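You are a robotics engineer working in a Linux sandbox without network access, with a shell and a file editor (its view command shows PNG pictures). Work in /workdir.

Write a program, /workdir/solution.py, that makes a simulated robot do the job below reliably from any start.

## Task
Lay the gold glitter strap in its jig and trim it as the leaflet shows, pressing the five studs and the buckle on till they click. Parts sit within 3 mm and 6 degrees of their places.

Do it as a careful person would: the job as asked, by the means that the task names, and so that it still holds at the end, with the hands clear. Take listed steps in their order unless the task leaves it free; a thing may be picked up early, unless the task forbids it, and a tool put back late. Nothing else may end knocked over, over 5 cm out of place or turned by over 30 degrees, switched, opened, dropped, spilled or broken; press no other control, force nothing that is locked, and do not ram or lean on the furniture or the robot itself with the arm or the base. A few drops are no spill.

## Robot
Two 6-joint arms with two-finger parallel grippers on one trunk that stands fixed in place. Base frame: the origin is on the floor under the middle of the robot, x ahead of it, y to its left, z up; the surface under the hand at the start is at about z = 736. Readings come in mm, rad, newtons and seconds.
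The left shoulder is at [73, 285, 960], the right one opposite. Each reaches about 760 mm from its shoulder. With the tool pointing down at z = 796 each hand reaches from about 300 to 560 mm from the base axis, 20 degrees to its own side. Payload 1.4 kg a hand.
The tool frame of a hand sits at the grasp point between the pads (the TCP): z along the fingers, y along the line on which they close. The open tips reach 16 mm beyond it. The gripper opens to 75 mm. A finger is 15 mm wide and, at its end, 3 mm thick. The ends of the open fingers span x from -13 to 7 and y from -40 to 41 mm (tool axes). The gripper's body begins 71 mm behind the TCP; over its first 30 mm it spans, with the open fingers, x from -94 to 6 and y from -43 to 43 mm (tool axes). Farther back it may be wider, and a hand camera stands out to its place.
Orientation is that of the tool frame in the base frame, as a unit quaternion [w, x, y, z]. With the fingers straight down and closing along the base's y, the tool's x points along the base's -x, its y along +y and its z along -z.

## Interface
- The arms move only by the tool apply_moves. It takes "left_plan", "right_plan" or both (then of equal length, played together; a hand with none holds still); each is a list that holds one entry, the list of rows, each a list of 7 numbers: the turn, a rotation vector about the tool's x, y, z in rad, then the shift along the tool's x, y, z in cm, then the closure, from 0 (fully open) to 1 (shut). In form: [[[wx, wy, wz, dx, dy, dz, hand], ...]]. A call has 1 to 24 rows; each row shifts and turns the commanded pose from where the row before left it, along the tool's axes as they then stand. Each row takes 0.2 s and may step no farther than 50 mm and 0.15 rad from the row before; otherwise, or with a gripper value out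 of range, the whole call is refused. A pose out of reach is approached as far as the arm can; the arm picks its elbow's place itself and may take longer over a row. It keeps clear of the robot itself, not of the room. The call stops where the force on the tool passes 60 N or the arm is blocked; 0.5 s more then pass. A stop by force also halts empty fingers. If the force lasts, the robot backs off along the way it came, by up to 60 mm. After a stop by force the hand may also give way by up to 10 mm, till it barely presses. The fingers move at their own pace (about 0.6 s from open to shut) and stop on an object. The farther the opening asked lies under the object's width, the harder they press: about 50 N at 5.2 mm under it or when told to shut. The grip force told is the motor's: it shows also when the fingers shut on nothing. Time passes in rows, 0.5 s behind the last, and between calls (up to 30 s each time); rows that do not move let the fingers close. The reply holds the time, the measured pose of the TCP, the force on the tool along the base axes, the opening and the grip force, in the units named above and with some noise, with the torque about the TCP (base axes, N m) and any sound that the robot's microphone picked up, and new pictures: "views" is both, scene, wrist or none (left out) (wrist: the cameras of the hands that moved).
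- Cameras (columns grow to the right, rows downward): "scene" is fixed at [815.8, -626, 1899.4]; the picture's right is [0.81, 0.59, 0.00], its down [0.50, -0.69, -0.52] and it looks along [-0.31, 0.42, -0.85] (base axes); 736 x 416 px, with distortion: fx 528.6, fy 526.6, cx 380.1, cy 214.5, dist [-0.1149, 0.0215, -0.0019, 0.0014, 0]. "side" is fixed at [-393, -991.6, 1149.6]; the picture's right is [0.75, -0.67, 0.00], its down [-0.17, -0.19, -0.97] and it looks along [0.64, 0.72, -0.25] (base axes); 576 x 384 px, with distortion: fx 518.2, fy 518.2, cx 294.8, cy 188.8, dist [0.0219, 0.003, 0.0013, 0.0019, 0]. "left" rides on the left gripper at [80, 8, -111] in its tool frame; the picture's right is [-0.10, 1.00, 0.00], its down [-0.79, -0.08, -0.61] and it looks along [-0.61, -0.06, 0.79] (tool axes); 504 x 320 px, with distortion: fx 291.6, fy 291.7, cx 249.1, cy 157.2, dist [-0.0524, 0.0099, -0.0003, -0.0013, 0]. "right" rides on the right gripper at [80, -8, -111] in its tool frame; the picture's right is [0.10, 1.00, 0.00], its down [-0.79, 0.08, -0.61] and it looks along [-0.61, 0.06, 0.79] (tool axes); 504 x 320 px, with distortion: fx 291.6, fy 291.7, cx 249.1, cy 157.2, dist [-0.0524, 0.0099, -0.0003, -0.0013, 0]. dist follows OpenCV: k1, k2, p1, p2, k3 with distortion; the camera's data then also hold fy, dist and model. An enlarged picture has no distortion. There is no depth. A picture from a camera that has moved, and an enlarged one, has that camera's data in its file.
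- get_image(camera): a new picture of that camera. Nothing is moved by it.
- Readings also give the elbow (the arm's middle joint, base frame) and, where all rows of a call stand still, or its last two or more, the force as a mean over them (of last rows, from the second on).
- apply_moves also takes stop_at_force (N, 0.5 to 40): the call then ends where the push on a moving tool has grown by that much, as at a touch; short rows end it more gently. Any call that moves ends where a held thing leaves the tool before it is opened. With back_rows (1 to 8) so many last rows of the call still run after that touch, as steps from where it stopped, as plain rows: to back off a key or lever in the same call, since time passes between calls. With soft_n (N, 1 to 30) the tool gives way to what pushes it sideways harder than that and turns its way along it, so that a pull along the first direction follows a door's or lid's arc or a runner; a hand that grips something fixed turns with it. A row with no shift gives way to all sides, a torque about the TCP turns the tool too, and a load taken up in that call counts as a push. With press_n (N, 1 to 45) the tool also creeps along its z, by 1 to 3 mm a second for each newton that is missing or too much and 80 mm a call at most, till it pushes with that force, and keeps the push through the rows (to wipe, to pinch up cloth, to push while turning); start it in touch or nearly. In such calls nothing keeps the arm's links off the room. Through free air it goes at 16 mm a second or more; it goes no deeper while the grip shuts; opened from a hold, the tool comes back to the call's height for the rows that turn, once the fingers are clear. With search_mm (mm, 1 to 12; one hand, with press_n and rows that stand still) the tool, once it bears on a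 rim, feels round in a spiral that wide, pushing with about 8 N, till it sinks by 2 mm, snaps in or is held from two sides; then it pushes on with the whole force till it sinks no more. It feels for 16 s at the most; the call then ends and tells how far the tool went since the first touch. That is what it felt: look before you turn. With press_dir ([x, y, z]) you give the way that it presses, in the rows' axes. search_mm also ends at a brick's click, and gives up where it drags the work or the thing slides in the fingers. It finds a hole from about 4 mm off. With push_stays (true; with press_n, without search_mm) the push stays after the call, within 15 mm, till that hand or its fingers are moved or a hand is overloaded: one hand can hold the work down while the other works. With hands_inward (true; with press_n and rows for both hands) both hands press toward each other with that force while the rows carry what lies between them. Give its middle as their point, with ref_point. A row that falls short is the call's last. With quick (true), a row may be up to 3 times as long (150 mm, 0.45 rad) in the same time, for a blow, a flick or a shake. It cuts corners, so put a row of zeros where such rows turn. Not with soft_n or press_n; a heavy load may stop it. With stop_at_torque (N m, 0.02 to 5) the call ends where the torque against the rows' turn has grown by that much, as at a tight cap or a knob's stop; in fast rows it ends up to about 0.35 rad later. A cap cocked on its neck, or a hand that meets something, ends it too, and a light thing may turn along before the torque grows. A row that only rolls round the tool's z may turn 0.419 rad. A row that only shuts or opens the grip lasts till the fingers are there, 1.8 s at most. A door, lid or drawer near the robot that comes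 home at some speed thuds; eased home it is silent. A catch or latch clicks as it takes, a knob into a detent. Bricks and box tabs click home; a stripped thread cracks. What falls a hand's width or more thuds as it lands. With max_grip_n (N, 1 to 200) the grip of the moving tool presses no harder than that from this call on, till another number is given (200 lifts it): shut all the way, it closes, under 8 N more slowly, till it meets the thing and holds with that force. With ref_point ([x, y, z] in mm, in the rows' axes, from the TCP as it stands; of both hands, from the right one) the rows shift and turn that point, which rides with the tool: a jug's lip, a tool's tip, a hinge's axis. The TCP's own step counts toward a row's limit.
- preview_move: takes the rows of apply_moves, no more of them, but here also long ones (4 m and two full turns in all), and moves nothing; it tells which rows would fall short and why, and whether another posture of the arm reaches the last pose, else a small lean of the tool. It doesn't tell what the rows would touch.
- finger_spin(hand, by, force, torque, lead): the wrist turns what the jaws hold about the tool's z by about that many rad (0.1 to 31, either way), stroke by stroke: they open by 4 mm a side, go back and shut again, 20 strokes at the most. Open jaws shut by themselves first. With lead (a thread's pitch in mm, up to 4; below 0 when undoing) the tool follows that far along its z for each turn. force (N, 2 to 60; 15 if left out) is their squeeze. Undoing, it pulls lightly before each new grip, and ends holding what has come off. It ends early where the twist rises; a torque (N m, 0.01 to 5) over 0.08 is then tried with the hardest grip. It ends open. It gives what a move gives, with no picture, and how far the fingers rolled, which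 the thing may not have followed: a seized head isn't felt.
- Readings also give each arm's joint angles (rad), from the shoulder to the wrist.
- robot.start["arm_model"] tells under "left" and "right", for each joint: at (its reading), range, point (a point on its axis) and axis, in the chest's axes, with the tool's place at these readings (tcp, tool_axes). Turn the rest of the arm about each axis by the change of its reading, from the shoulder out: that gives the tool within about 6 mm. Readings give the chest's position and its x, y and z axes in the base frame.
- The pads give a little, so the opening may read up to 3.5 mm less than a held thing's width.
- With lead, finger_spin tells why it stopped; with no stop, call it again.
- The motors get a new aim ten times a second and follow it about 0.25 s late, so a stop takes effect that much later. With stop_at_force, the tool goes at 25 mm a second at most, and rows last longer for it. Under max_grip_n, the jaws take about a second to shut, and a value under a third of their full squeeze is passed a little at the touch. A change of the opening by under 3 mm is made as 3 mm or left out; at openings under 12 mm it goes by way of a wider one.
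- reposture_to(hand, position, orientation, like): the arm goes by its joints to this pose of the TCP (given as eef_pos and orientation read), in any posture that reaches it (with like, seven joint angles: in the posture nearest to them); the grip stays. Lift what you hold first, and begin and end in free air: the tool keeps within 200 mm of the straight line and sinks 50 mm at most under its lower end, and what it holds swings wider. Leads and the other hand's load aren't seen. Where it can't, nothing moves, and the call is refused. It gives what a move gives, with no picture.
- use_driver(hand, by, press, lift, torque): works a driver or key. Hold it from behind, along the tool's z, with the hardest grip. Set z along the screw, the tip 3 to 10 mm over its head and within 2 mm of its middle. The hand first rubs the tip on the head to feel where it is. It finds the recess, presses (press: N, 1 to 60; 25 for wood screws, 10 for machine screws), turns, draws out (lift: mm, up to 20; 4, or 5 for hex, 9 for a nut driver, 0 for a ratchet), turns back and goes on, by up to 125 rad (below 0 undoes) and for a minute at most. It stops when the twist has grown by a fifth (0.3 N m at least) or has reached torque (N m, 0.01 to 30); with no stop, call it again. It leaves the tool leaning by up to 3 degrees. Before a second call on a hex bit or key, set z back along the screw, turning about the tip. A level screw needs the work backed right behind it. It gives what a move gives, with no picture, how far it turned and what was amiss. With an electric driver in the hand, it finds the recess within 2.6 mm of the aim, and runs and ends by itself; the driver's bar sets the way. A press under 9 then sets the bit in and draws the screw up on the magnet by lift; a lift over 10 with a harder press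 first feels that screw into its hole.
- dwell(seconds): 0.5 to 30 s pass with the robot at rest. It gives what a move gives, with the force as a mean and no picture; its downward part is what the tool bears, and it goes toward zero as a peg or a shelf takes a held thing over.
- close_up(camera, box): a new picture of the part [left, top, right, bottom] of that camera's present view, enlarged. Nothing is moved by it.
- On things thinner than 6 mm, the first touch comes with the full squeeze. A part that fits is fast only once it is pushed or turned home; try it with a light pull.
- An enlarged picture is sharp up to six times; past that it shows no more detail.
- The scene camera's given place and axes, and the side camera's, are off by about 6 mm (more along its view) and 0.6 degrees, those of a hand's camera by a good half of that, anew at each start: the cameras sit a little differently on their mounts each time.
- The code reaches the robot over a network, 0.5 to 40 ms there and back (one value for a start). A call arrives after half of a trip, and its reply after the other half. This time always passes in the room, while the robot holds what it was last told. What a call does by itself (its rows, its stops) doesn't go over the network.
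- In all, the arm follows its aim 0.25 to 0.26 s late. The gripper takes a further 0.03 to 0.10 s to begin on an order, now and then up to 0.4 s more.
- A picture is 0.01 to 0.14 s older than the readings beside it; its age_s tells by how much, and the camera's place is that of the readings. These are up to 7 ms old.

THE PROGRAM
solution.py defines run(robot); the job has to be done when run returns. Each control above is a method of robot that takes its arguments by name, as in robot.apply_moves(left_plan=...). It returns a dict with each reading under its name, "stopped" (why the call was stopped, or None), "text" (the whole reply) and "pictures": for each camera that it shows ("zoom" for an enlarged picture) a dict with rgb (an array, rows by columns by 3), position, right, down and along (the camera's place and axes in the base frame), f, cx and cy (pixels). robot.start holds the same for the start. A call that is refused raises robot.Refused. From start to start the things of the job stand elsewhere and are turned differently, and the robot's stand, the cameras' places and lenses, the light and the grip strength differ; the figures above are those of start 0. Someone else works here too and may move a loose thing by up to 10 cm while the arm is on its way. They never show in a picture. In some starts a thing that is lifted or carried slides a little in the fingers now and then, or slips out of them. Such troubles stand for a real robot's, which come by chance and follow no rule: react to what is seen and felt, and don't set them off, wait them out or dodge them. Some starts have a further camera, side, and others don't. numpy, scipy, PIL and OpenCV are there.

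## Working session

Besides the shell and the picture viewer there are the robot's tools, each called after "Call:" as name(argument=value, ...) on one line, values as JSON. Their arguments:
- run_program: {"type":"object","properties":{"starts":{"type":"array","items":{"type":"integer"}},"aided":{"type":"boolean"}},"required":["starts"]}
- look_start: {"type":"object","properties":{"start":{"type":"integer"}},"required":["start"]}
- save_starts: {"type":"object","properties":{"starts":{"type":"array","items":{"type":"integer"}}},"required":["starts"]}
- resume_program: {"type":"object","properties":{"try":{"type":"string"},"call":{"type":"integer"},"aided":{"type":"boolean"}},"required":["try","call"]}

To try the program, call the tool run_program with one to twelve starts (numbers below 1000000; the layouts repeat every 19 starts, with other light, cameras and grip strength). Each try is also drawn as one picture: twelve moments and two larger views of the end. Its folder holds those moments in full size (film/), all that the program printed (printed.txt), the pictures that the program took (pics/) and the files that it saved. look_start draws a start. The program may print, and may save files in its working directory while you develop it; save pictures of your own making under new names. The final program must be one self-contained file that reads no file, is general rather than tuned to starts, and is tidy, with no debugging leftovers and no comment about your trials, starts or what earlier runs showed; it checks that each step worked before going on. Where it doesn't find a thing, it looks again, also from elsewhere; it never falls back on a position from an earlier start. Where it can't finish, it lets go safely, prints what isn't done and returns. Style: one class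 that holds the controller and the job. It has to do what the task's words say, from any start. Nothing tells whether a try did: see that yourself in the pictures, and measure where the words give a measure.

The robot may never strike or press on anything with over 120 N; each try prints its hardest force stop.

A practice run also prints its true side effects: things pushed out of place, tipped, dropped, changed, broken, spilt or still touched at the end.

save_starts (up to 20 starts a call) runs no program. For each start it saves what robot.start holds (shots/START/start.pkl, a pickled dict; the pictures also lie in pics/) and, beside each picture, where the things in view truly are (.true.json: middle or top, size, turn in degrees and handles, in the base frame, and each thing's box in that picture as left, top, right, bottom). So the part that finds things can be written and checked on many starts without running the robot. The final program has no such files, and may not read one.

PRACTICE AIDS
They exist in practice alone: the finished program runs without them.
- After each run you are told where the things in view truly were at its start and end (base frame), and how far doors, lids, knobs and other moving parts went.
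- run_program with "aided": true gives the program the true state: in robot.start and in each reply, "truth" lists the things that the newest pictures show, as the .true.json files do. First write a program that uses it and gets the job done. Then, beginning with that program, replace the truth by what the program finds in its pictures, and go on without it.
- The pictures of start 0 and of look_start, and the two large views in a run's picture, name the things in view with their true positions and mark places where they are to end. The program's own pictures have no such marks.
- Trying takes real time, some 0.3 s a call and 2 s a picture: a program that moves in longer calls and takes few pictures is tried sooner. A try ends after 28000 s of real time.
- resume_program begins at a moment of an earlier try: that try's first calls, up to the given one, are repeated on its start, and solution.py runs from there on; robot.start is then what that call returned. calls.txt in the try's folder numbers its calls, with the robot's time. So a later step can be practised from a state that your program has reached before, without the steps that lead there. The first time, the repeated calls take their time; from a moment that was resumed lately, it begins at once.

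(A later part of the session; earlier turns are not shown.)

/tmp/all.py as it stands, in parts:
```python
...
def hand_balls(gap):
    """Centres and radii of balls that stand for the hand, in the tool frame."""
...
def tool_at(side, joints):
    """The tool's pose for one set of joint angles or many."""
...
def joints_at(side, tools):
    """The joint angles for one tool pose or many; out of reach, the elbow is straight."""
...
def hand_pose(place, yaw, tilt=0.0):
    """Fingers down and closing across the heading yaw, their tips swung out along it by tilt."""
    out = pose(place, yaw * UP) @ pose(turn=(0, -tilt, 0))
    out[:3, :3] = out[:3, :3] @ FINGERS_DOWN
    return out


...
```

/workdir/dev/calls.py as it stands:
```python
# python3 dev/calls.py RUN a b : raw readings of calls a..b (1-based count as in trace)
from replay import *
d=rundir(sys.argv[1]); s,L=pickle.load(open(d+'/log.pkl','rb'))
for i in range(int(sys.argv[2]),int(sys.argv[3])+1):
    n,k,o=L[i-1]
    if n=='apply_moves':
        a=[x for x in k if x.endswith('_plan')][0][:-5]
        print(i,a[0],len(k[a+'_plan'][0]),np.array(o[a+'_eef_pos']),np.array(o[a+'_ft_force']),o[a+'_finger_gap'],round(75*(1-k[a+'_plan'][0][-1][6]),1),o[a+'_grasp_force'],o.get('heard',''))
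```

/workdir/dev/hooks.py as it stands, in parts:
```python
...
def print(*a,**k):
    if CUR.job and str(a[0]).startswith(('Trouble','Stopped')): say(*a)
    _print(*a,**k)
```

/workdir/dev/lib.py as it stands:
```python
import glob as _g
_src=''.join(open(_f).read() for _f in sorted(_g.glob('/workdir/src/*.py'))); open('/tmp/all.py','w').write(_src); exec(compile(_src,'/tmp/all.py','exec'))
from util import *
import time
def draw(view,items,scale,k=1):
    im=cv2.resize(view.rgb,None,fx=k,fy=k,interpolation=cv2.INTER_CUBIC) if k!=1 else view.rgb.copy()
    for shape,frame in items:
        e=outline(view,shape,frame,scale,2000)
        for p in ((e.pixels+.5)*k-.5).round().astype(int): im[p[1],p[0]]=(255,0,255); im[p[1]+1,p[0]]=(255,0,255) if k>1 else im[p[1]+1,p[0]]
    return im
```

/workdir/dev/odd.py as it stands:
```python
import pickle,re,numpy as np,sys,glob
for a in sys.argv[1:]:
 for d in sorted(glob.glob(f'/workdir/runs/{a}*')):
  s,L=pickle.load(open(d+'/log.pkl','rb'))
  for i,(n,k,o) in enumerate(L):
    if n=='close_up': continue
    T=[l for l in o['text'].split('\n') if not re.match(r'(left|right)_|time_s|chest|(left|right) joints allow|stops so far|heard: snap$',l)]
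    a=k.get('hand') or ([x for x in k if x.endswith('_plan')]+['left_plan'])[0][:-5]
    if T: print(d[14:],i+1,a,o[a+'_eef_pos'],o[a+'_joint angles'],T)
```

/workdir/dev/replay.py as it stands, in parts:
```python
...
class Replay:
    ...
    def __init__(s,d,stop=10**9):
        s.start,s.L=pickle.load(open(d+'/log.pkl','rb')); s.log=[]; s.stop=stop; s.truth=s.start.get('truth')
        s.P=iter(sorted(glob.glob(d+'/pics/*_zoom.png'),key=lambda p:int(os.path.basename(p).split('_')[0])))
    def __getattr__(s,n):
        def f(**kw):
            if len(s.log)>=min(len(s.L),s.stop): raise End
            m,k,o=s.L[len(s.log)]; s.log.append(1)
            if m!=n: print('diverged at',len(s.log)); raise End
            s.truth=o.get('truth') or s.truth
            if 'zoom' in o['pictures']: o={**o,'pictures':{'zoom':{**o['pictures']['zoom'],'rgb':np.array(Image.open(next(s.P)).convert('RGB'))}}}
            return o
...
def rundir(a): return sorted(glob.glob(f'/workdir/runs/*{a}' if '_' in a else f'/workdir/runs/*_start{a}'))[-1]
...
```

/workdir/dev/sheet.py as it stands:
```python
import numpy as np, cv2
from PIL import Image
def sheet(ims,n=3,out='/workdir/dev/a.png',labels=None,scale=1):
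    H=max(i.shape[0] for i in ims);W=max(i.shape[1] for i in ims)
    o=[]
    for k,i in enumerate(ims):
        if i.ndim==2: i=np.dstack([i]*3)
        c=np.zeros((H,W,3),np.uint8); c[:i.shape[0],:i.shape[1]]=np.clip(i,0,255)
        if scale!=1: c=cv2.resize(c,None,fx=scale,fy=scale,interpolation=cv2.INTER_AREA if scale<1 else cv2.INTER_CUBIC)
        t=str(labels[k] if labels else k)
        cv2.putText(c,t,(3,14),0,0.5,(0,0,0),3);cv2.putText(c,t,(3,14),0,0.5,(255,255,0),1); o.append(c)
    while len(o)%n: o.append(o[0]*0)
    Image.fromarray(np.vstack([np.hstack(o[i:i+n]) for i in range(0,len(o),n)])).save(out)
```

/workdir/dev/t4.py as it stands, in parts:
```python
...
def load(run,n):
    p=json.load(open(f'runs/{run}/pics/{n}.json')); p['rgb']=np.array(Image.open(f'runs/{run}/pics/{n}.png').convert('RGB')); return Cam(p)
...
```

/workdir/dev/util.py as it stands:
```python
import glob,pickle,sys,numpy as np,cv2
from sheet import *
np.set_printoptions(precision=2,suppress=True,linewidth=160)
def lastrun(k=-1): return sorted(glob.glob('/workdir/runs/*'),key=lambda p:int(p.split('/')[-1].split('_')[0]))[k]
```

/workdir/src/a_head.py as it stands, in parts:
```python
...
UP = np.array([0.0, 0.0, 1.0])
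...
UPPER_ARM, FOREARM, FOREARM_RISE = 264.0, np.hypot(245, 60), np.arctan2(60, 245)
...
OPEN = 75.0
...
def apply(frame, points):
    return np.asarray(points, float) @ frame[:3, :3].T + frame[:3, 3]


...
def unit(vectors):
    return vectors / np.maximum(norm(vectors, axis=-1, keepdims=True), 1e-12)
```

```bash
cd /workdir; sed -n '/PLAN small pink/,/PLAN yellow/p' runs/042_start47/trace.txt | cut -c1-150 | head -60; sed -n '/FIND second teal/,$p' runs/042_start47/trace.txt | cut -c1-150 | head -30
```

```text
210 PLAN small pink ring right 2.57 tilt 0 at [347. -19. -0.] 1 halt [ 80. -110.] t 328.90
216 see q 0.61 [-0.1 0.3 -0.1 0. -0.2 -0.1] sd 0.40
219 see q 0.59 [ 2.1 -0.6 0. 0. -0.1 -0.2] sd 0.30
223 see q 0.62 [-0.3 -0.1 -0. -0. -0.1 0. ] sd 0.20
224 settle 1 [0.4 0.4 0.7 0.4 0.5 0.1]
225 gap 27.40 52.00
227 load q 0.56 [ 0.1 -0.5 -0.2 -0. -0. -0.5] sd 0.40 alt 0.56
234 PLAN small pink ring left 0.00 tilt 0 at [ 80. -109. 1.] 1 halt None t 373.70
241 see q 0.56 [-0.1 0.1 0.4 0.1 -0.3 0.1] sd 0.40
243 see q 0.53 [-0.8 0. 0.3 -0. -0.2 0.2] sd 0.30
245 see q 0.59 [-0.6 0.1 -0.3 0. -0.2 0.1] sd 0.20
253 Trouble with the small pink ring: something keeps the hand from its place
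253 BACKOFF
256 INSPECT strap
259 seat q 0.61 [-1.8 0.1 -0.5 -0.2 -0.2 0.3] sd 0.10
261 see q 0.62 [0.6 0.2 0.2 0.4 0. 0.2] sd 0.10
261 -> 0 True [0.6 0.2 0.2] 0.20
261 PLAN small pink ring left 0.00 tilt 0 at [ 79. -108. 1.] 1 halt None t 417.10
264 see q 0.62 [-0.4 0.1 0.7 0. -0.2 -0.3] sd 0.40
268 see q 0.58 [ 0.1 -0.1 0.3 0. -0. -0.1] sd 0.30
270 see q 0.62 [-0.6 -0.1 -0.2 0. -0. 0. ] sd 0.20
279 Trouble with the small pink ring: something keeps the hand from its place
279 BACKOFF
282 INSPECT strap
285 seat q 0.62 [-1.6 0.1 -0.3 -0.2 -0.2 0.2] sd 0.10
287 see q 0.61 [ 0.6 0.3 0.3 0.4 -0. 0.2] sd 0.10
287 -> 0 True [0.6 0.3 0.3] 0.20
287 PLAN small pink ring left 0.06 tilt 0 at [ 81. -109. 1.] 1 halt None t 446.50
291 see q 0.59 [ 0.1 0.3 1.1 -0.1 -0.2 0.1] sd 0.40
296 see q 0.57 [-1. 0. -0.3 -0.1 -0.1 0.2] sd 0.30
298 see q 0.61 [-0.7 0.6 0. 0. -0.1 0.1] sd 0.20
306 Trouble with the small pink ring: something keeps the hand from its place
306 BACKOFF
309 INSPECT strap
313 seat q 0.60 [-1.4 0.2 -0.4 -0.2 -0.2 0.3] sd 0.10
315 see q 0.62 [0.6 0.3 0.2 0.4 0. 0.2] sd 0.10
315 -> 0 True [0.6 0.3 0.2] 0.20
315 PLAN small pink ring left 0.08 tilt 0 at [ 79. -107. 1.] 1 halt None t 480.70
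318 see q 0.61 [-0.4 -0. 0.8 0.1 -0.2 -0.2] sd 0.40
322 see q 0.58 [-1. 0.3 -0.2 0. 0. 0.1] sd 0.30
324 see q 0.62 [-0.6 0.4 -0.1 -0. -0. 0.1] sd 0.20
325 settle 1 [ 0.5 -0.8 -0.7 0.1 -0.4 -0.5]
326 gap 27.40 52.10
328 load q 0.55 [ 0.1 -0.1 -0. -0.1 0.1 -0.9] sd 0.40 alt 0.55
329 ENGAGE q [-0.26 0.77 1.31 1.06 0.02 0.43] yaw 90
332 load q 0.55 [ 0.1 -0.1 0.1 -0.2 -0. -1. ] sd 0.40 alt 0.55
333 seat q 0.62 [-0. -0.1 0.1 0.1 -0.2 0. ] sd 0.20 OFF [-0.1 0. 23.4] -0.40 true [ 0.4 0. 24.7] 0 F 0.60
335 load q 0.55 [ 0.1 -0.1 0.1 -0.2 -0. -1. ] sd 0.40 alt 0.55
336 seat q 0.62 [ 0.1 -0.2 -0.2 0. -0.1 0. ] sd 0.20 OFF [-0.4 0.6 20.5] -0.30 true [ 0.4 0. 21.7] 0 F 1.00
337 settle 1 [-0.1 0.9 1. 0.8 -0.3 -0.3]
339 seat q 0.61 [ 0.1 -0.4 -0.3 0.1 -0.1 0. ] sd 0.20 OFF [-0.8 -1.4 13.9] 0.10 true [-0.8 -1.8 14.7] 0 F 4.20
341 seat q 0.60 [ 0.2 -1.5 0.3 0.1 -0.2 -0.3] sd 0.20 OFF [-0.3 0.4 3. ] 0.40 true [-0.6 0.4 3.7] 0 F 0.30
343 load q 0.54 [ 0.1 -0.2 0.1 -0.2 0. -1. ] sd 0.40 alt 0.53
344 seat q 0.59 [-0.3 -1.3 -0. 0.1 -0.2 -0.1] sd 0.20 OFF [0. 0.9 0.6] 0.10 true [0.6 1.3 1.7] 0 F 0.60
347 INSPECT strap
349 seat q 0.61 [-0.5 0.4 0.4 -0. -0.2 0.2] sd 0.10
351 see q 0.60 [ 0.2 -0.3 -0.1 0.4 -0. 0.1] sd 0.10
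351 -> 0 True [ 0.2 -0.3 -0.1] 0.10
351 INSPECT small pink ring
352 seat q 0.61 [-0.1 -0.1 -0. 0. -0.2 0. ] sd 0.20 true [0.6 1.3 0.7] 0
440 FIND second teal stud
450 PLAN second teal stud left 60.69 tilt 45 at [ 0. 17. 12.] 135 halt [156.55 66.55] t 628.50
453 see q 0.18 [ -0. -3. -0.4 8.4 10.1 -35.6] sd 1.00 NO
453 FIND second teal stud
463 PLAN second teal stud right 3.91 tilt 72 at [271. 50. 7.] 92 halt [ 43.76 -110. ] t 653.00
467 see q 0.67 [ 8.1 10.9 -9.2 33.4 -86.2 -1.6] sd 0.60
467 PLAN second teal stud right 4.31 tilt 20 at [280. 60. -2.] 0 halt [ 40. -110.] t 670.10
472 see q 0.65 [ -2. 7.4 -12.8 132. 24.5 -1.3] sd 0.40
472 FIND second teal stud
483 PLAN second teal stud right 3.92 tilt 72 at [272. 50. 7.] 92 halt [ 43.77 -110. ] t 689.00
488 see q 0.67 [ 7.5 10.9 -8.6 33.6 -86.4 -1.7] sd 0.60
488 PLAN second teal stud right 4.31 tilt 20 at [279. 60. -1.] 0 halt [ 40. -110.] t 706.80
493 see q 0.64 [ -2.8 7.3 -12.9 130.5 29. -4.4] sd 0.40
493 FIND second teal stud
504 PLAN second teal stud right 3.22 tilt 72 at [292. -20. 7.] 92 halt [ 43.74 -110. ] t 725.90
507 see q 0.71 [ 12. 9.7 -8.2 31.4 -86.6 -0.1] sd 0.60
507 PLAN second teal stud right 3.19 tilt 0 at [304. -10. -1.] 0 halt [ 40. -140.] t 740.60
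511 see q 0.69 [ 0.6 1.8 -13.6 0.2 179. -4.3] sd 0.50
512 see q 0.60 [ 1.1 4.9 -13.9 -0.1 -178.9 0.4] sd 1.50
512 FIND second teal stud
522 PLAN second teal stud right 3.94 tilt 73 at [272. 50. 7.] 93 halt [ 43.78 -110. ] t 755.20
527 see q 0.66 [ 7.8 10.8 -9.2 33.7 -86.4 -1.9] sd 0.60
527 PLAN second teal stud right 4.31 tilt 20 at [279. 60. -2.] 0 halt [ 40. -110.] t 773.10
532 see q 0.64 [ -1.9 7.5 -13. 132. 24.7 -1.1] sd 0.40
532 FIND second teal stud
543 PLAN second teal stud right 3.90 tilt 73 at [272. 50. 7.] 93 halt [ 43.78 -110. ] t 791.90
548 see q 0.67 [ 7.8 10.4 -9.7 33.5 -86.5 -1.5] sd 0.60
548 PLAN second teal stud right 4.31 tilt 20 at [279. 60. -2.] 0 halt [ 40. -110.] t 810.00
555 see q 0.64 [ -1.8 7.6 -13. 133. 25.1 -0.9] sd 0.40
555 FIND second teal stud
```

```bash
cd /workdir; grep -B8 -A12 "Trouble" runs/042_start41/trace.txt | cut -c1-150; python3 dev/odd.py 042_start46 | cut -c1-300;  grep -B4 -A12 "Trouble with the large" runs/042_start46/trace.txt | cut -c1-150
```

```text
326 INSPECT yellow stud
327 seat q 0.61 [-0.1 0. -0.1 0.3 0.1 -0.1] sd 0.20 true [-0.3 0.4 2.1] 0
328 see q 0.58 [-0. -0.3 0.9 -0. -0.1 0. ] sd 0.50
328 -> 3 True [-0. -0.3 0.9] 0.00
328 PLAN first teal stud right 2.21 tilt 0 at [ 7. 58. -0.] 1 halt None t 461.20
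333 see q 0.63 [-2.4 0.1 4.9 0.2 -0.4 0. ] sd 0.50
335 see q 0.65 [ 0.2 -0.4 0.2 0.1 -0.2 0. ] sd 0.40
342 see q 0.66 [-1.7 -0.3 -0.9 0.1 -0.2 0. ] sd 0.40
345 Trouble with the first teal stud: something keeps the hand from its place
345 BACKOFF
348 INSPECT strap
353 seat q 0.58 [-0.8 -0.4 0.5 0. 0.2 0.2] sd 0.10
355 see q 0.57 [ 0.9 -0.6 0.2 0.1 0. 0.2] sd 0.20
355 -> 0 True [ 0.9 -0.6 0.2] 0.20
355 PLAN first teal stud right 2.80 tilt 0 at [ 8. 58. 3.] 1 halt None t 493.20
359 see q 0.67 [ 1.5 0.7 4.2 -0.2 0.3 0. ] sd 0.50
364 see q 0.63 [-0.6 -0.2 0.5 -0.2 0.2 0. ] sd 0.40
368 see q 0.63 [ 1. 0.5 -0.5 -0.1 0.1 0. ] sd 0.30
370 settle 2 [-1.1 -0.4 0.7 0.2 0. -0. ]
371 gap 13.00 52.80
373 load q 0.58 [ 0.3 0.2 0.1 0.2 -0.1 0. ] sd 0.50 alt 0.58
042_start46 156 right [221.6, -207.5, 788.4] [0.752, 0.384, 0.0, 2.323, 0.689, 1.686, -0.581] ["right hand out of reach, approached as far as the arm can: row 4 (row 4: the arm would meet the robot's body; short by 3.0 mm and 0.0 rad)"]
042_start46 363 right [350.3, -72.8, 801.1] [0.438, 0.492, 0.0, 2.051, 0.511, 1.321, 1.747] ["right hand out of reach, approached as far as the arm can: row 1 (row 1: the arm can't take that pose from this posture; short by 0.0 mm and 0.07 rad)"]
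148 see q 0.61 [ 0.5 -0.1 0.2 0.4 -0. -0.2] sd 0.10
148 -> 0 True [ 0.5 -0.1 0.2] -0.20
148 PLAN large white ring right 2.33 tilt -20 at [ 210. -108. 0.] 1 halt None t 248.60
155 see q 0.54 [-0.2 -0.1 1.1 -0.1 0.1 -0. ] sd 0.30
157 Trouble with the large white ring: the arm can't follow its path
157 BACKOFF
160 INSPECT strap
163 seat q 0.65 [ 0.7 0.5 0.1 -0.2 0.1 -0.2] sd 0.10
165 see q 0.67 [ 0.5 -0. 0.1 0.4 0. -0.2] sd 0.10
165 -> 0 True [ 0.5 -0. 0.1] -0.20
165 PLAN large white ring right 3.46 tilt -30 at [ 212. -111. 1.] 0 halt None t 284.60
168 see q 0.57 [-0.5 -0.2 1.2 -0.1 -0. -0. ] sd 0.30
171 see q 0.57 [-0.3 -0.7 -0.1 -0.1 -0. 0.2] sd 0.20
173 see q 0.57 [-0.4 -0. 0.1 -0.1 -0. 0.1] sd 0.20
174 settle 1 [ 0.8 -0.2 0.9 0.4 0.4 0.2]
175 gap 40.30 58.80
177 load q 0.52 [ 0.3 -0.3 0.3 -0.2 -0. 0.3] sd 0.20 alt 0.52
```

```bash
cd /workdir; cat dev/aims.py; python3 dev/calls.py 042_start47 242 253; python3 dev/aims.py 042_start47 242 253;  python3 dev/calls.py 042_start41 334 345; python3 dev/aims.py 042_start41 334 345; python3 dev/calls.py 042_start41 365 371
```

```text
# python3 dev/aims.py RUN a b : joints and aim lead (mrad) per call
from replay import *
from lib import *
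def aims(d):
    s,L=pickle.load(open(d+'/log.pkl','rb')); T={}; out=[]
    for a in('left','right'):
        m=s['arm_model'][a]; T[a]=pose(m['tcp']+960*UP,Rotation.from_matrix(np.transpose(m['tool_axes'])).as_rotvec())
    def rd(o,a): w,x,y,z=o[a+'_orientation']; return pose(o[a+'_eef_pos'],Rotation.from_quat((x,y,z,w)).as_rotvec())
    for i,(n,k,o) in enumerate(L,1):
        if n=='reposture_to': a=k['hand']; w,x,y,z=k['orientation']; T[a]=pose(k['position'],Rotation.from_quat((x,y,z,w)).as_rotvec())
        if n=='apply_moves':
            a=[x for x in k if x.endswith('_plan')][0][:-5]; sd=1 if a=='left' else -1; rows=k[a+'_plan'][0]
            for r in rows: T[a]=T[a]@pose(np.array(r[3:6])*10,r[:3])
            out.append(Record(i=i,side=sd,n=len(rows),aim=joints_at(sd,T[a]),q=joints_at(sd,rd(o,a)),T=rd(o,a),F=np.array(o[a+'_ft_force']),gap=o[a+'_finger_gap']))
    return out
if __name__=='__main__':
    for r in aims(rundir(sys.argv[1])):
        if int(sys.argv[2])<=r.i<=int(sys.argv[3]): print(r.i,r.n,(r.q*1e3).round().astype(int),((r.aim-r.q)*1e3).round().astype(int),r.T[:3,3],r.F)
242 l 4 [352.2 103.6 777.8] [ 1.1 -0.5  1.7] 43.0 42.8 0.0 
244 l 2 [351.5 104.9 764.8] [ 0.7 -0.5  0.7] 43.0 42.8 0.0 
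246 l 2 [351.6 104.8 764.5] [-0.8 -1.2  6.6] 43.0 42.8 0.0 
247 l 2 [351.7 104.9 764.3] [-1.2 -1.   7.6] 43.0 42.8 0.0 
248 l 2 [351.8 105.  764.3] [-0.5 -2.7  9.8] 42.8 42.8 0.0 
249 l 2 [351.8 104.9 764. ] [-4.  -0.4  9.5] 42.8 42.8 0.0 
250 l 2 [351.8 105.  763.8] [-2.6 -0.3 11. ] 42.8 42.8 0.0 
251 l 2 [351.9 105.  763.7] [-3.1 -2.5 13.5] 42.7 42.8 0.0 
252 l 2 [351.9 105.  763.6] [-3.4 -1.8 13.7] 42.7 42.8 0.2 
253 l 2 [352.  105.1 763.5] [-3.2 -1.8 15.2] 42.7 42.8 0.1 
242 4 [-688  674 1773  714   26 -735] [ 3 12 -1  4 -8 -6] [352.2 103.6 777.8] [ 1.1 -0.5  1.7]
244 2 [-687  700 1790  671   26 -737] [ 5 14 -1  2 -9 -8] [351.5 104.9 764.8] [ 0.7 -0.5  0.7]
246 2 [-684  701 1789  672   21 -737] [ 11  22   8 -19 -14  -2] [351.6 104.8 764.5] [-0.8 -1.2  6.6]
247 2 [-684  701 1789  671   21 -737] [ 12  28  11 -29 -14  -4] [351.7 104.9 764.3] [-1.2 -1.   7.6]
248 2 [-683  701 1789  671   21 -737] [ 14  36  13 -37 -14  -5] [351.8 105.  764.3] [-0.5 -2.7  9.8]
249 2 [-683  702 1788  671   21 -735] [ 15  43  16 -45 -14  -9] [351.8 104.9 764. ] [-4.  -0.4  9.5]
250 2 [-683  703 1788  670   21 -735] [ 16  50  17 -52 -14 -10] [351.8 105.  763.8] [-2.6 -0.3 11. ]
251 2 [-683  703 1788  670   21 -735] [ 18  56  19 -59 -14 -11] [351.9 105.  763.7] [-3.1 -2.5 13.5]
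252 2 [-683  703 1788  669   21 -735] [ 19  62  21 -66 -14 -12] [351.9 105.  763.6] [-3.4 -1.8 13.7]
253 2 [-682  704 1788  669   21 -735] [ 20  68  23 -73 -14 -13] [352.  105.1 763.5] [-3.2 -1.8 15.2]
334 r 3 [ 544.2 -148.4  781.2] [-0.5  0.9  0.5] 28.4 28.3 0.1 
336 r 2 [ 540.9 -149.   769.7] [-4.2 -1.2  3.5] 28.4 28.3 0.1 
337 r 2 [ 540.6 -147.5  769.5] [-8.9 -2.8  2.9] 28.4 28.3 0.7 
338 r 2 [ 541.6 -148.9  770.3] [-1.8 -1.   2.5] 28.4 28.3 0.8 
339 r 2 [ 541.5 -147.3  770. ] [ 6.8 -0.2  6. ] 28.4 28.3 0.5 
340 r 2 [ 541.8 -147.8  769.5] [ 5.5 -0.2  6.7] 28.4 28.3 0.9 
341 r 2 [ 541.8 -147.9  769.1] [ 1.5 -0.7  6.2] 28.4 28.3 1.0 
343 r 2 [ 541.6 -146.5  768.7] [ 1.9 -0.9  8.3] 28.4 28.3 1.5 
344 r 2 [ 541.7 -147.   768.9] [-5.3 -0.4  6.1] 28.4 28.3 1.0 
345 r 2 [ 541.8 -147.4  769.2] [-6.1 -2.7  6.8] 28.4 28.3 1.7 
334 3 [  209  1183   785  1239    26 -1738] [ -6  29 -19   8   9   9] [ 544.2 -148.4  781.2] [-0.5  0.9  0.5]
336 2 [  210  1190   818  1208    24 -1736] [ -7  32 -15  -8  10   7] [ 540.9 -149.   769.7] [-4.2 -1.2  3.5]
337 2 [  212  1190   819  1207    27 -1735] [ -9  45 -34  -1   7   6] [ 540.6 -147.5  769.5] [-8.9 -2.8  2.9]
338 2 [  209  1207   782  1235    28 -1734] [ -7  34  -4 -33   6   6] [ 541.6 -148.9  770.3] [-1.8 -1.   2.5]
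339 2 [  207  1208   784  1229    42 -1725] [ -4  35  -2 -39 -11  -1] [ 541.5 -147.3  770. ] [ 6.8 -0.2  6. ]
340 2 [  206  1200   803  1214    41 -1727] [ -2  44 -17 -33 -21  -2] [ 541.8 -147.8  769.5] [ 5.5 -0.2  6.7]
341 2 [  207  1203   797  1217    40 -1726] [  0  42 -10 -44 -31  -5] [ 541.8 -147.9  769.1] [ 1.5 -0.7  6.2]
343 2 [  215  1191   820  1198    24 -1729] [  1  46  -8 -52 -36 -13] [ 541.6 -146.5  768.7] [ 1.9 -0.9  8.3]
344 2 [  214  1193   814  1203    23 -1729] [  1  52 -12 -56 -35 -13] [ 541.7 -147.   768.9] [-5.3 -0.4  6.1]
345 2 [  213  1200   799  1216    22 -1728] [  2  50   0 -73 -34 -14] [ 541.8 -147.4  769.2] [-6.1 -2.7  6.8]
365 r 2 [ 544.9 -148.1  773.7] [-5.1 -2.9  1.1] 28.8 28.3 0.2 
366 r 2 [ 542.5 -149.2  765.2] [ 1.2 -0.1  1.1] 28.8 28.3 0.0 
367 r 2 [ 543.5 -149.3  763.6] [-4.4 -1.5  0.7] 28.8 28.3 0.0 
369 r 3 [ 541.9 -150.   761.8] [1.7 1.4 0.4] 28.8 28.3 0.0 
370 r 2 [ 542.3 -149.4  760. ] [-0.1  0.2  1.1] 28.8 28.3 0.1 
371 r 3 [ 542.3 -149.   757.6] [1.4 0.2 2.7] 13.0 0.0 52.8 
```

```bash
cd /workdir; head -1 -q runs/042*/trace.txt; cat > dev/pic.py <<'EOF'
# python3 dev/pic.py RUN n.. : the pictures of these calls -> dev/a.png
from replay import *
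d=rundir(sys.argv[1]); s,L=pickle.load(open(d+'/log.pkl','rb'))
P=sorted(glob.glob(d+'/pics/*_zoom.png'),key=lambda p:int(os.path.basename(p).split('_')[0]))
I=[i+1 for i,l in enumerate(L) if 'zoom' in l[2]['pictures']]; N=[int(n) for n in sys.argv[2:] if int(n) in I]
sheet([cv2.resize(np.array(Image.open(P[I.index(n)]).convert('RGB')),(504,320)) for n in N],3,labels=list(map(str,N)))
EOF
python3 dev/pic.py 042_start41 332 335 342 358 364 368
```

```text
18 JIG 1.05 missing []
16 JIG 1.01 missing []
21 JIG 0.94 missing []
21 JIG 1.04 missing []
23 JIG 1.04 missing []
21 JIG 0.99 missing []
22 JIG 0.96 missing []
20 JIG 0.99 missing []
29 JIG 0.97 missing ['second teal stud', 'buckle']
17 JIG 1.03 missing ['buckle']
21 JIG 1.00 missing []
22 JIG 0.94 missing []
```

View /workdir/dev/a.png

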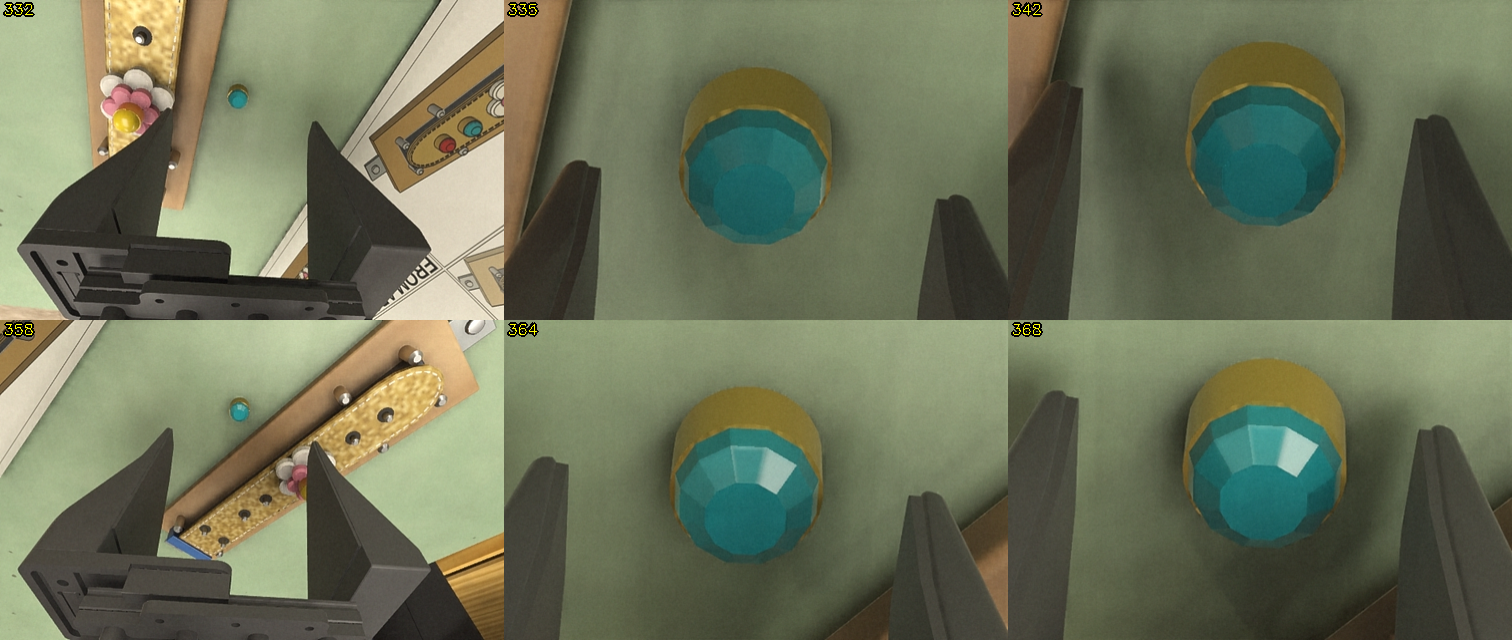

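```bash
cd /workdir; sed -n '/PLAN first teal/,/PLAN first red/p' runs/042_start42/trace.txt | grep -v "seat q\|INSPECT\|^[0-9]* \[\| -> \|load q" | cut -c1-150; cat > dev/track.py <<'EOF'
import pickle,sys,glob
d=sorted(glob.glob('/workdir/runs/*'+sys.argv[1]))[-1]
s,L=pickle.load(open(d+'/log.pkl','rb')); last={}
for i,(n,k,o) in enumerate(L):
    T=[t for t in o.get('truth') or [] if sys.argv[2] in t['name']]
    c=[([round(x) for x in t['centre']],t['tilt']) for t in T]
    if T and c!=last and int(sys.argv[3])<=i+1<=int(sys.argv[4]): print(i+1,c); last=c
EOF
python3 dev/track.py 042_start42 teal 270 330; python3 dev/pic.py 042_start47 $(seq 20 29)
```

```text
283 PLAN first teal stud left 0.50 tilt 0 at [ 146. -140. -0.] 0 halt None t 411.60
291 see q 0.64 [-1.2 1.1 3.3 -0. -0.7 -0. ] sd 0.50
297 see q 0.63 [ 0.1 -0.3 0.3 -0.1 -0.3 -0. ] sd 0.40
300 see q 0.67 [-0.6 0.2 -0.6 0. -0.2 -0. ] sd 0.30
301 settle 1 [-0.3 -1. -0.7 0.4 -0. 0.2]
302 gap 13.80 58.90
305 HEARD None stopped in row 9 (left hand): the held thing left the tool; the commanded pose is now the measured one
306 Trouble with the first teal stud: stopped in row 9 (left hand): the held thing left the tool; the commanded pose is now the measured one
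306 BACKOFF
316 see q 0.56 [ 1.4 -0.8 0.3 0.3 0. 0.2] sd 0.20
318 see q 0.08 [ 1.2 -2.2 3.3 0.1 0. -0. ] sd 1.20 NO
319 see q 0.10 [10.5 -0. 8. 0.1 0.1 -0. ] sd 1.10 NO
319 FIND first teal stud
330 PLAN first teal stud right 8.85 tilt 65 at [314. 222. 12.] 135 halt [ 3.65 -76.35] t 474.50
333 see q 0.03 [ 0.4 -7.3 -7. -32.4 85.5 -147.9] sd 1.30 NO
333 FIND first teal stud
344 PLAN first teal stud right 3.14 tilt 24 at [256. -6. 13.] 176 halt [ 2.64 -77.36] t 499.30
347 see q 0.68 [ 2.1 -2.1 -11.8 0.5 176.5 -4.8] sd 0.50
347 PLAN first teal stud right 2.95 tilt 0 at [258. -9. 2.] 0 halt [ 0. -80.] t 514.40
350 see q 0.50 [-0.1 -0.4 0.2 0.1 -0. 0. ] sd 0.70
350 PLAN first teal stud right 2.95 tilt 0 at [259. 50. -1.] 0 halt [ 0. -80.] t 520.40
353 see q 0.65 [ 0.3 -0.3 0.5 0.1 0.1 -0. ] sd 0.50
356 see q 0.62 [-0.1 -0.1 -0.3 0. 0. 0. ] sd 0.40
358 see q 0.61 [-0.2 -0.2 -0.5 -0.1 0. 0. ] sd 0.30
359 settle 1 [ 0.5 0.3 0.3 0.1 -0.1 -0.1]
360 gap 13.80 59.40
368 PLAN first teal stud left 0.50 tilt 0 at [ -3. -79. 1.] 1 halt None t 546.00
375 see q 0.67 [ 0. -1.1 1.8 0.6 0.1 0. ] sd 0.50
380 see q 0.65 [ 0.3 -0.1 0.3 0.2 -0. 0. ] sd 0.30
383 see q 0.68 [-0.2 -0.3 -0.3 0. 0. -0. ] sd 0.30
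384 settle 1 [ 0.2 0.5 -0.3 0.5 0. 0.5]
385 gap 14.20 58.90
388 ENGAGE q [-0.47 0.85 1.19 1.06 -0.02 1.3 ] yaw 151
396 settle 0 [-0.5 -0. 0.9 0.5 -0.4 0.1]
402 PRESS grip
404 HEARD snap None
414 see q 0.53 [ 0.4 -0.9 0.1 0.2 0. 0.1] sd 0.20
416 see q 0.56 [-0. -0.3 0.6 0.3 -0. 0. ] sd 0.50
416 PLAN second teal stud right 0.61 tilt 0 at [257. 55. -0.] 0 halt None t 611.60
423 see q 0.53 [ 0.7 11.5 -14.5 134.7 -22.1 -1.4] sd 0.70
423 FIND second teal stud
434 PLAN second teal stud right 3.14 tilt 24 at [256. -6. 13.] 176 halt [ 2.64 -77.36] t 639.90
437 see q 0.70 [ 2.2 -2.2 -11.8 0.5 176.7 -4.9] sd 0.50
437 PLAN second teal stud right 0.61 tilt 0 at [258. -9. 2.] 0 halt None t 654.20
441 see q 0.69 [ -0.8 1.6 -13.6 -0. -179.6 4.5] sd 0.50
441 FIND second teal stud
452 PLAN second teal stud left 3.39 tilt 70 at [ 36. -151. 8.] 90 halt [ 2.7 -82.7] t 669.20
456 see q 0.70 [-0.4 -0.8 0.7 0.3 0.9 -0.7] sd 0.60
459 see q 0.72 [-0.2 -0. 0.7 6.2 3.1 -0.1] sd 0.40
462 see q 0.70 [-0.8 0.8 0.1 15.5 7.9 0.1] sd 0.40
467 settle 4 [-0.7 -0.2 -1. -0. 0.2 -0. ]
468 gap 14.00 58.90
476 FIND second teal stud
487 PLAN second teal stud left 2.50 tilt -10 at [-275. 104. -0.] 0 halt None t 728.90
491 see q 0.64 [0.5 0. 3.9 0.1 0.1 0. ] sd 0.50
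494 see q 0.68 [ 0.1 -0.4 0.3 0.1 0.1 0. ] sd 0.40
496 see q 0.73 [ 0.1 -0.3 -0.2 -0. 0. 0. ] sd 0.30
501 settle 5 [ 0.4 -1.3 -1.4 -0.6 -0.8 -0.3]
502 gap 14.50 58.80
506 ENGAGE q [-0.87 1.02 0.92 1.19 0.14 -1.45] yaw -29
516 settle 2 [-0. -0.6 -1. -0. -0.1 0.2]
520 PRESS grip
522 HEARD snap None
533 see q 0.52 [ 0.8 0.7 0.1 0.4 0. -0.2] sd 0.10
535 see q 0.65 [-0.1 0.1 0.1 0.2 -0. 0. ] sd 0.50
535 PLAN first red stud right 2.92 tilt 0 at [257. -5. -1.] 0 halt [ 0. -80.] t 791.90
270 [([449, -235, 748], 0), ([281, -87, 748], 0)]
303 [([449, -235, 748], 0), ([281, -86, 793], 0)]
305 [([449, -235, 748], 0), ([294, 16, 749], 90)]
```

View /workdir/dev/a.png

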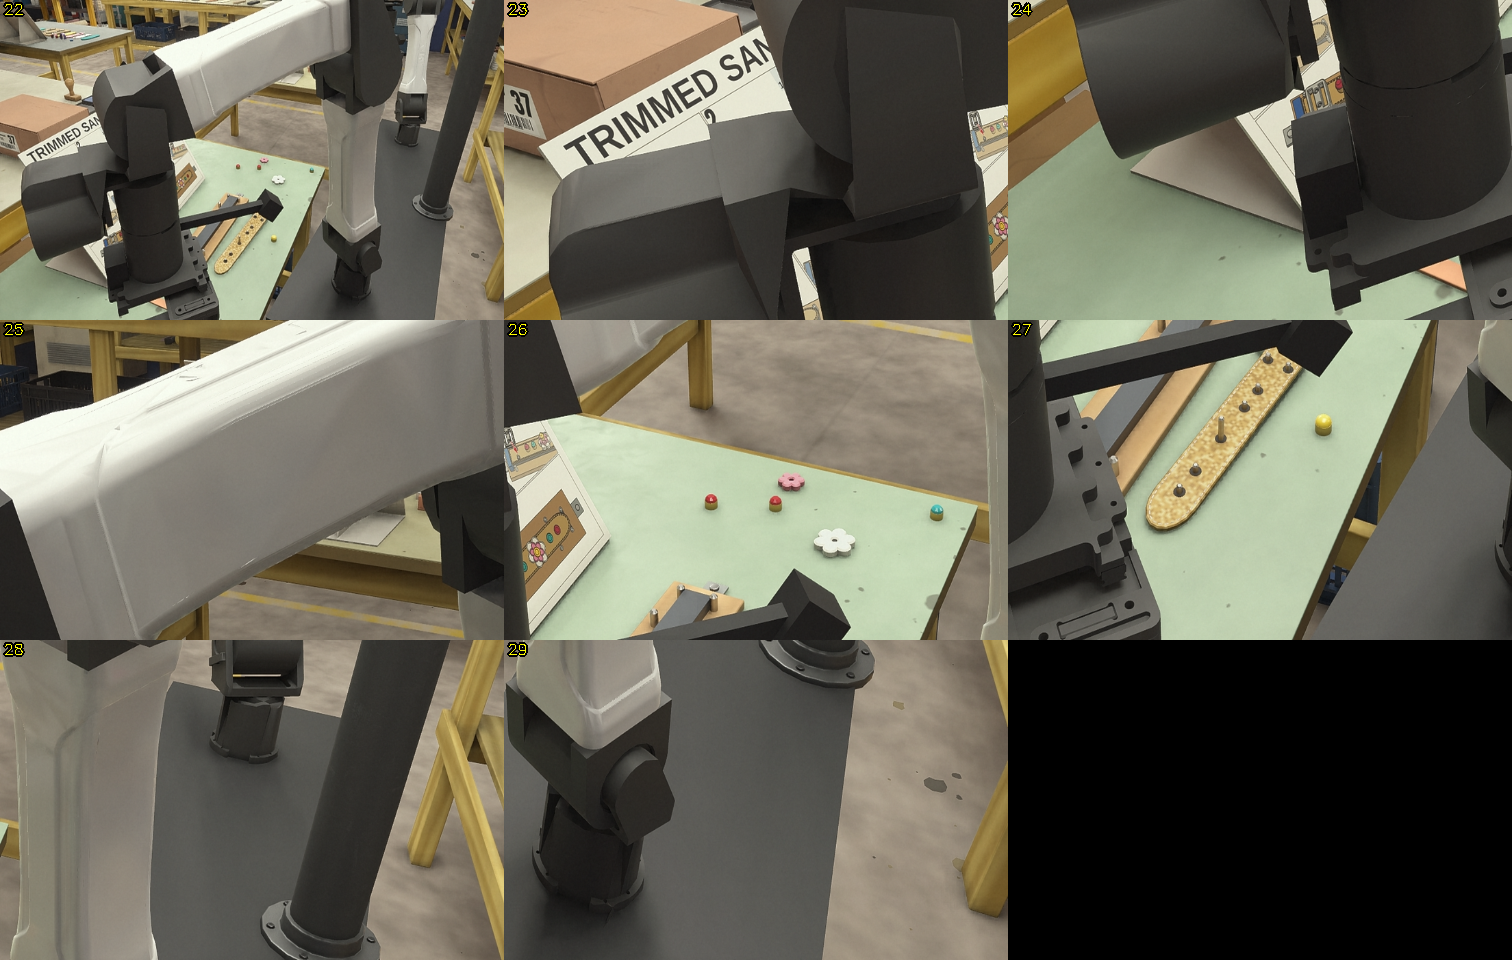

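```bash
cd /workdir; cat > dev/t39.py <<'EOF'
from util import *
import os
for s in range(0,200):
    f=f'/workdir/shots/{s}/start.pkl'; g=sorted(glob.glob(f'/workdir/runs/04[2-9]_start{s}/log.pkl'))
    if os.path.exists(f): st=pickle.load(open(f,'rb'))
    elif g: st=pickle.load(open(g[-1],'rb'))[0]
    else: continue
    p=st['pictures']['scene']; print(s,s%19,np.round(p['position']).astype(int),round(p['f']),'S' if 'side' in st['pictures'] else '',end=' | ' if s%3<2 else '\n')
EOF
python3 dev/t39.py; echo; sed -n 1,32p runs/042_start47/calls.txt | tr '\n' ';'
```

```text
0 0 [ 816 -626 1899] 529 S | 1 1 [ 200  749 1426] 529 S | 2 2 [1006 -526 1443] 518 S
3 3 [ 210 -162 1803] 529 S | 4 4 [ 743  226 1794] 504 S | 5 5 [ 600 -278 1740] 486 S
6 6 [ 877 -588 1377] 499 S | 7 7 [ 599 -246 1711] 472 S | 8 8 [  -8 -706 1327] 503 S
9 9 [ 858 -250 1486] 494 S | 10 10 [ 834 -207 1587] 434 S | 11 11 [  42   26 1729] 515 S
12 12 [ 985 -140 1492] 511 S | 13 13 [ 492 -829 1351] 435 S | 14 14 [1039  156 1495] 529 S
15 15 [ 363 -384 1732] 490 S | 16 16 [ 119 -133 1783] 529 S | 17 17 [  90 -253 1755] 529 S
18 18 [ 324 -368 1724] 456 S | 19 0 [ 891 -262 1575] 439 S | 20 1 [ 476  305 1731] 454 S
21 2 [ 939 -565 1483] 522 S | 22 3 [ 536 -194 1787] 529 S | 23 4 [ 105   92 1816] 529 S
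24 5 [ 181 -137 1746] 472 S | 25 6 [ 847 -593 1402] 493 S | 26 7 [  70  114 1755] 529 S
27 8 [ 551 -171 1681] 495 S | 28 9 [ 838  119 1595] 529 S | 29 10 [ 214 -302 1752] 500 S
30 11 [ 949 -107 1428] 505 S | 31 12 [ 636 -130 1715] 526 S | 32 13 [1044   18 1407] 529 S
33 14 [ 916 -558 1459] 504 S | 34 15 [ 504  -85 1777] 529 S | 35 16 [  58 -820 1338] 501 S
36 17 [ 145  -57 1799] 529 S | 37 18 [ 745  611 1338] 528 S | 38 0 [ 587 -899 1779] 529 S
39 1 [ 921   70 1550] 490 S | 40 2 [1006  133 1506] 489 S | 41 3 [ 646 -190 1763] 529 S
42 4 [ 177  143 1836] 520 S | 43 5 [  61 -239 1709] 507 S | 44 6 [ 711 -138 1732] 529 S
45 7 [ 598  -79 1736] 524 S | 46 8 [ 474 -272 1687] 524 S | 47 9 [ -13  762 1328] 529 S
48 10 [ 238 -266 1763] 490 S | 49 11 [ 152  -28 1754] 463 S | 50 12 [ 587 -122 1731] 529 S

1 5.6 s apply_moves;2 6.9 s apply_moves;3 12.3 s apply_moves;4 12.3 s close_up;5 12.3 s close_up;6 12.3 s close_up;7 12.3 s close_up;8 12.4 s close_up;9 12.4 s close_up;10 12.4 s close_up;11 12.4 s close_up;12 18.9 s apply_moves;13 23.2 s apply_moves;14 23.2 s close_up;15 28.6 s apply_moves;16 32.7 s apply_moves;17 38.0 s apply_moves;18 42.2 s apply_moves;19 42.2 s close_up;20 48.1 s apply_moves;21 52.2 s apply_moves;22 52.2 s close_up;23 52.2 s close_up;24 52.2 s close_up;25 52.3 s close_up;26 52.3 s close_up;27 52.3 s close_up;28 52.4 s close_up;29 52.4 s close_up;30 60.1 s apply_moves;31 65.5 s apply_moves;32 70.8 s apply_moves;
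```

```bash
cd /workdir; cat > dev/t40.py <<'EOF'
from lib import *
import os
W=pickle.load(open('/workdir/dev/worlds.pkl','rb'))
def balls(side,q):
    T=tool_at(side,q); c,r=hand_balls(OPEN); c=list(apply(T,c)); r=list(r+5)
    d=np.array([np.cos(q[0]),np.sin(q[0]),0]); S=np.array([60,side*300,960])+20*d; E=S+UPPER_ARM*(np.sin(q[1])*d+np.cos(q[1])*UP); sl=q[1]+q[2]-FOREARM_RISE; Wr=E+FOREARM*(np.sin(sl)*d+np.cos(sl)*UP)
    for a,b in((S-80*UP,S),(S,E),(E,Wr),(Wr,Wr+60*d-70*UP)):
        for p in np.linspace(a,b,7): c.append(p); r.append(42)
    return np.array(c),np.array(r)
def hid(eye,pts,c,r):
    u=unit(pts-eye); v=c-eye; t=u@v.T; return ((v**2).sum(1)-t**2<r**2).any(1)
C=[(1.04,278,980),(1.3,278,980),(1.6,278,980),(1.6,220,980),(1.6,220,940),(1.72,220,940),(1.72,260,940),(1.72,320,930)]
print(C)
for c in C: print(joints_at(1,hand_pose((60+c[1]*np.cos(c[0]),300+c[1]*np.sin(c[0]),c[2]),c[0])).round(2))
for s in range(51):
    f=f'/workdir/shots/{s}/start.pkl'
    st=pickle.load(open(f,'rb')) if os.path.exists(f) else pickle.load(open(f'/workdir/runs/042_start{s}/log.pkl','rb'))[0]
    eye=np.array(st['pictures']['scene']['position']); pts=apply(inv(W[s%19]['base']),list(product(range(-330,400,15),range(-170,170,15),[5])))
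    o=[]
    for sw,R,z in C:
        h=0
        for side in(1,-1): h=h|hid(eye,pts,*balls(side,joints_at(side,hand_pose((60+R*np.cos(sw),side*(300+R*np.sin(sw)),z),side*sw))))
        o.append(round(100*h.mean()))
    if max(o)>0: print(s,eye.round(),o)
EOF
python3 dev/t40.py; python3 - <<'EOF'
import sys; sys.path.insert(0,'/workdir/dev')
from util import *
ims=[]
for s in range(19):
    st=pickle.load(open(f'/workdir/shots/{s}/start.pkl','rb')); ims.append(cv2.resize(st['pictures']['side']['rgb'],(384,256)))
sheet(ims,5,labels=list(map(str,range(19))))
EOF
```

```text
[(1.04, 278, 980), (1.3, 278, 980), (1.6, 278, 980), (1.6, 220, 980), (1.6, 220, 940), (1.72, 220, 940), (1.72, 260, 940), (1.72, 320, 930)]
[ 1.04  0.19  1.62  1.33  0.   -0.  ]
[1.3  0.19 1.62 1.33 0.   0.  ]
[1.6  0.19 1.62 1.33 0.   0.  ]
[ 1.6  -0.03  1.86  1.32  0.    0.  ]
[ 1.6  -0.02  2.    1.16  0.    0.  ]
[ 1.72 -0.02  2.    1.16  0.   -0.  ]
[ 1.72  0.13  1.84  1.17  0.   -0.  ]
[ 1.72  0.37  1.59  1.19  0.   -0.  ]
1 [ 200.  749. 1426.] [28, 0, 0, 0, 0, 0, 0, 0]
8 [  -8. -706. 1327.] [48, 77, 100, 92, 84, 44, 44, 35]
35 [  58. -820. 1338.] [87, 88, 1, 0, 0, 0, 0, 0]
47 [ -13.  762. 1328.] [71, 93, 78, 42, 36, 9, 11, 5]
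```

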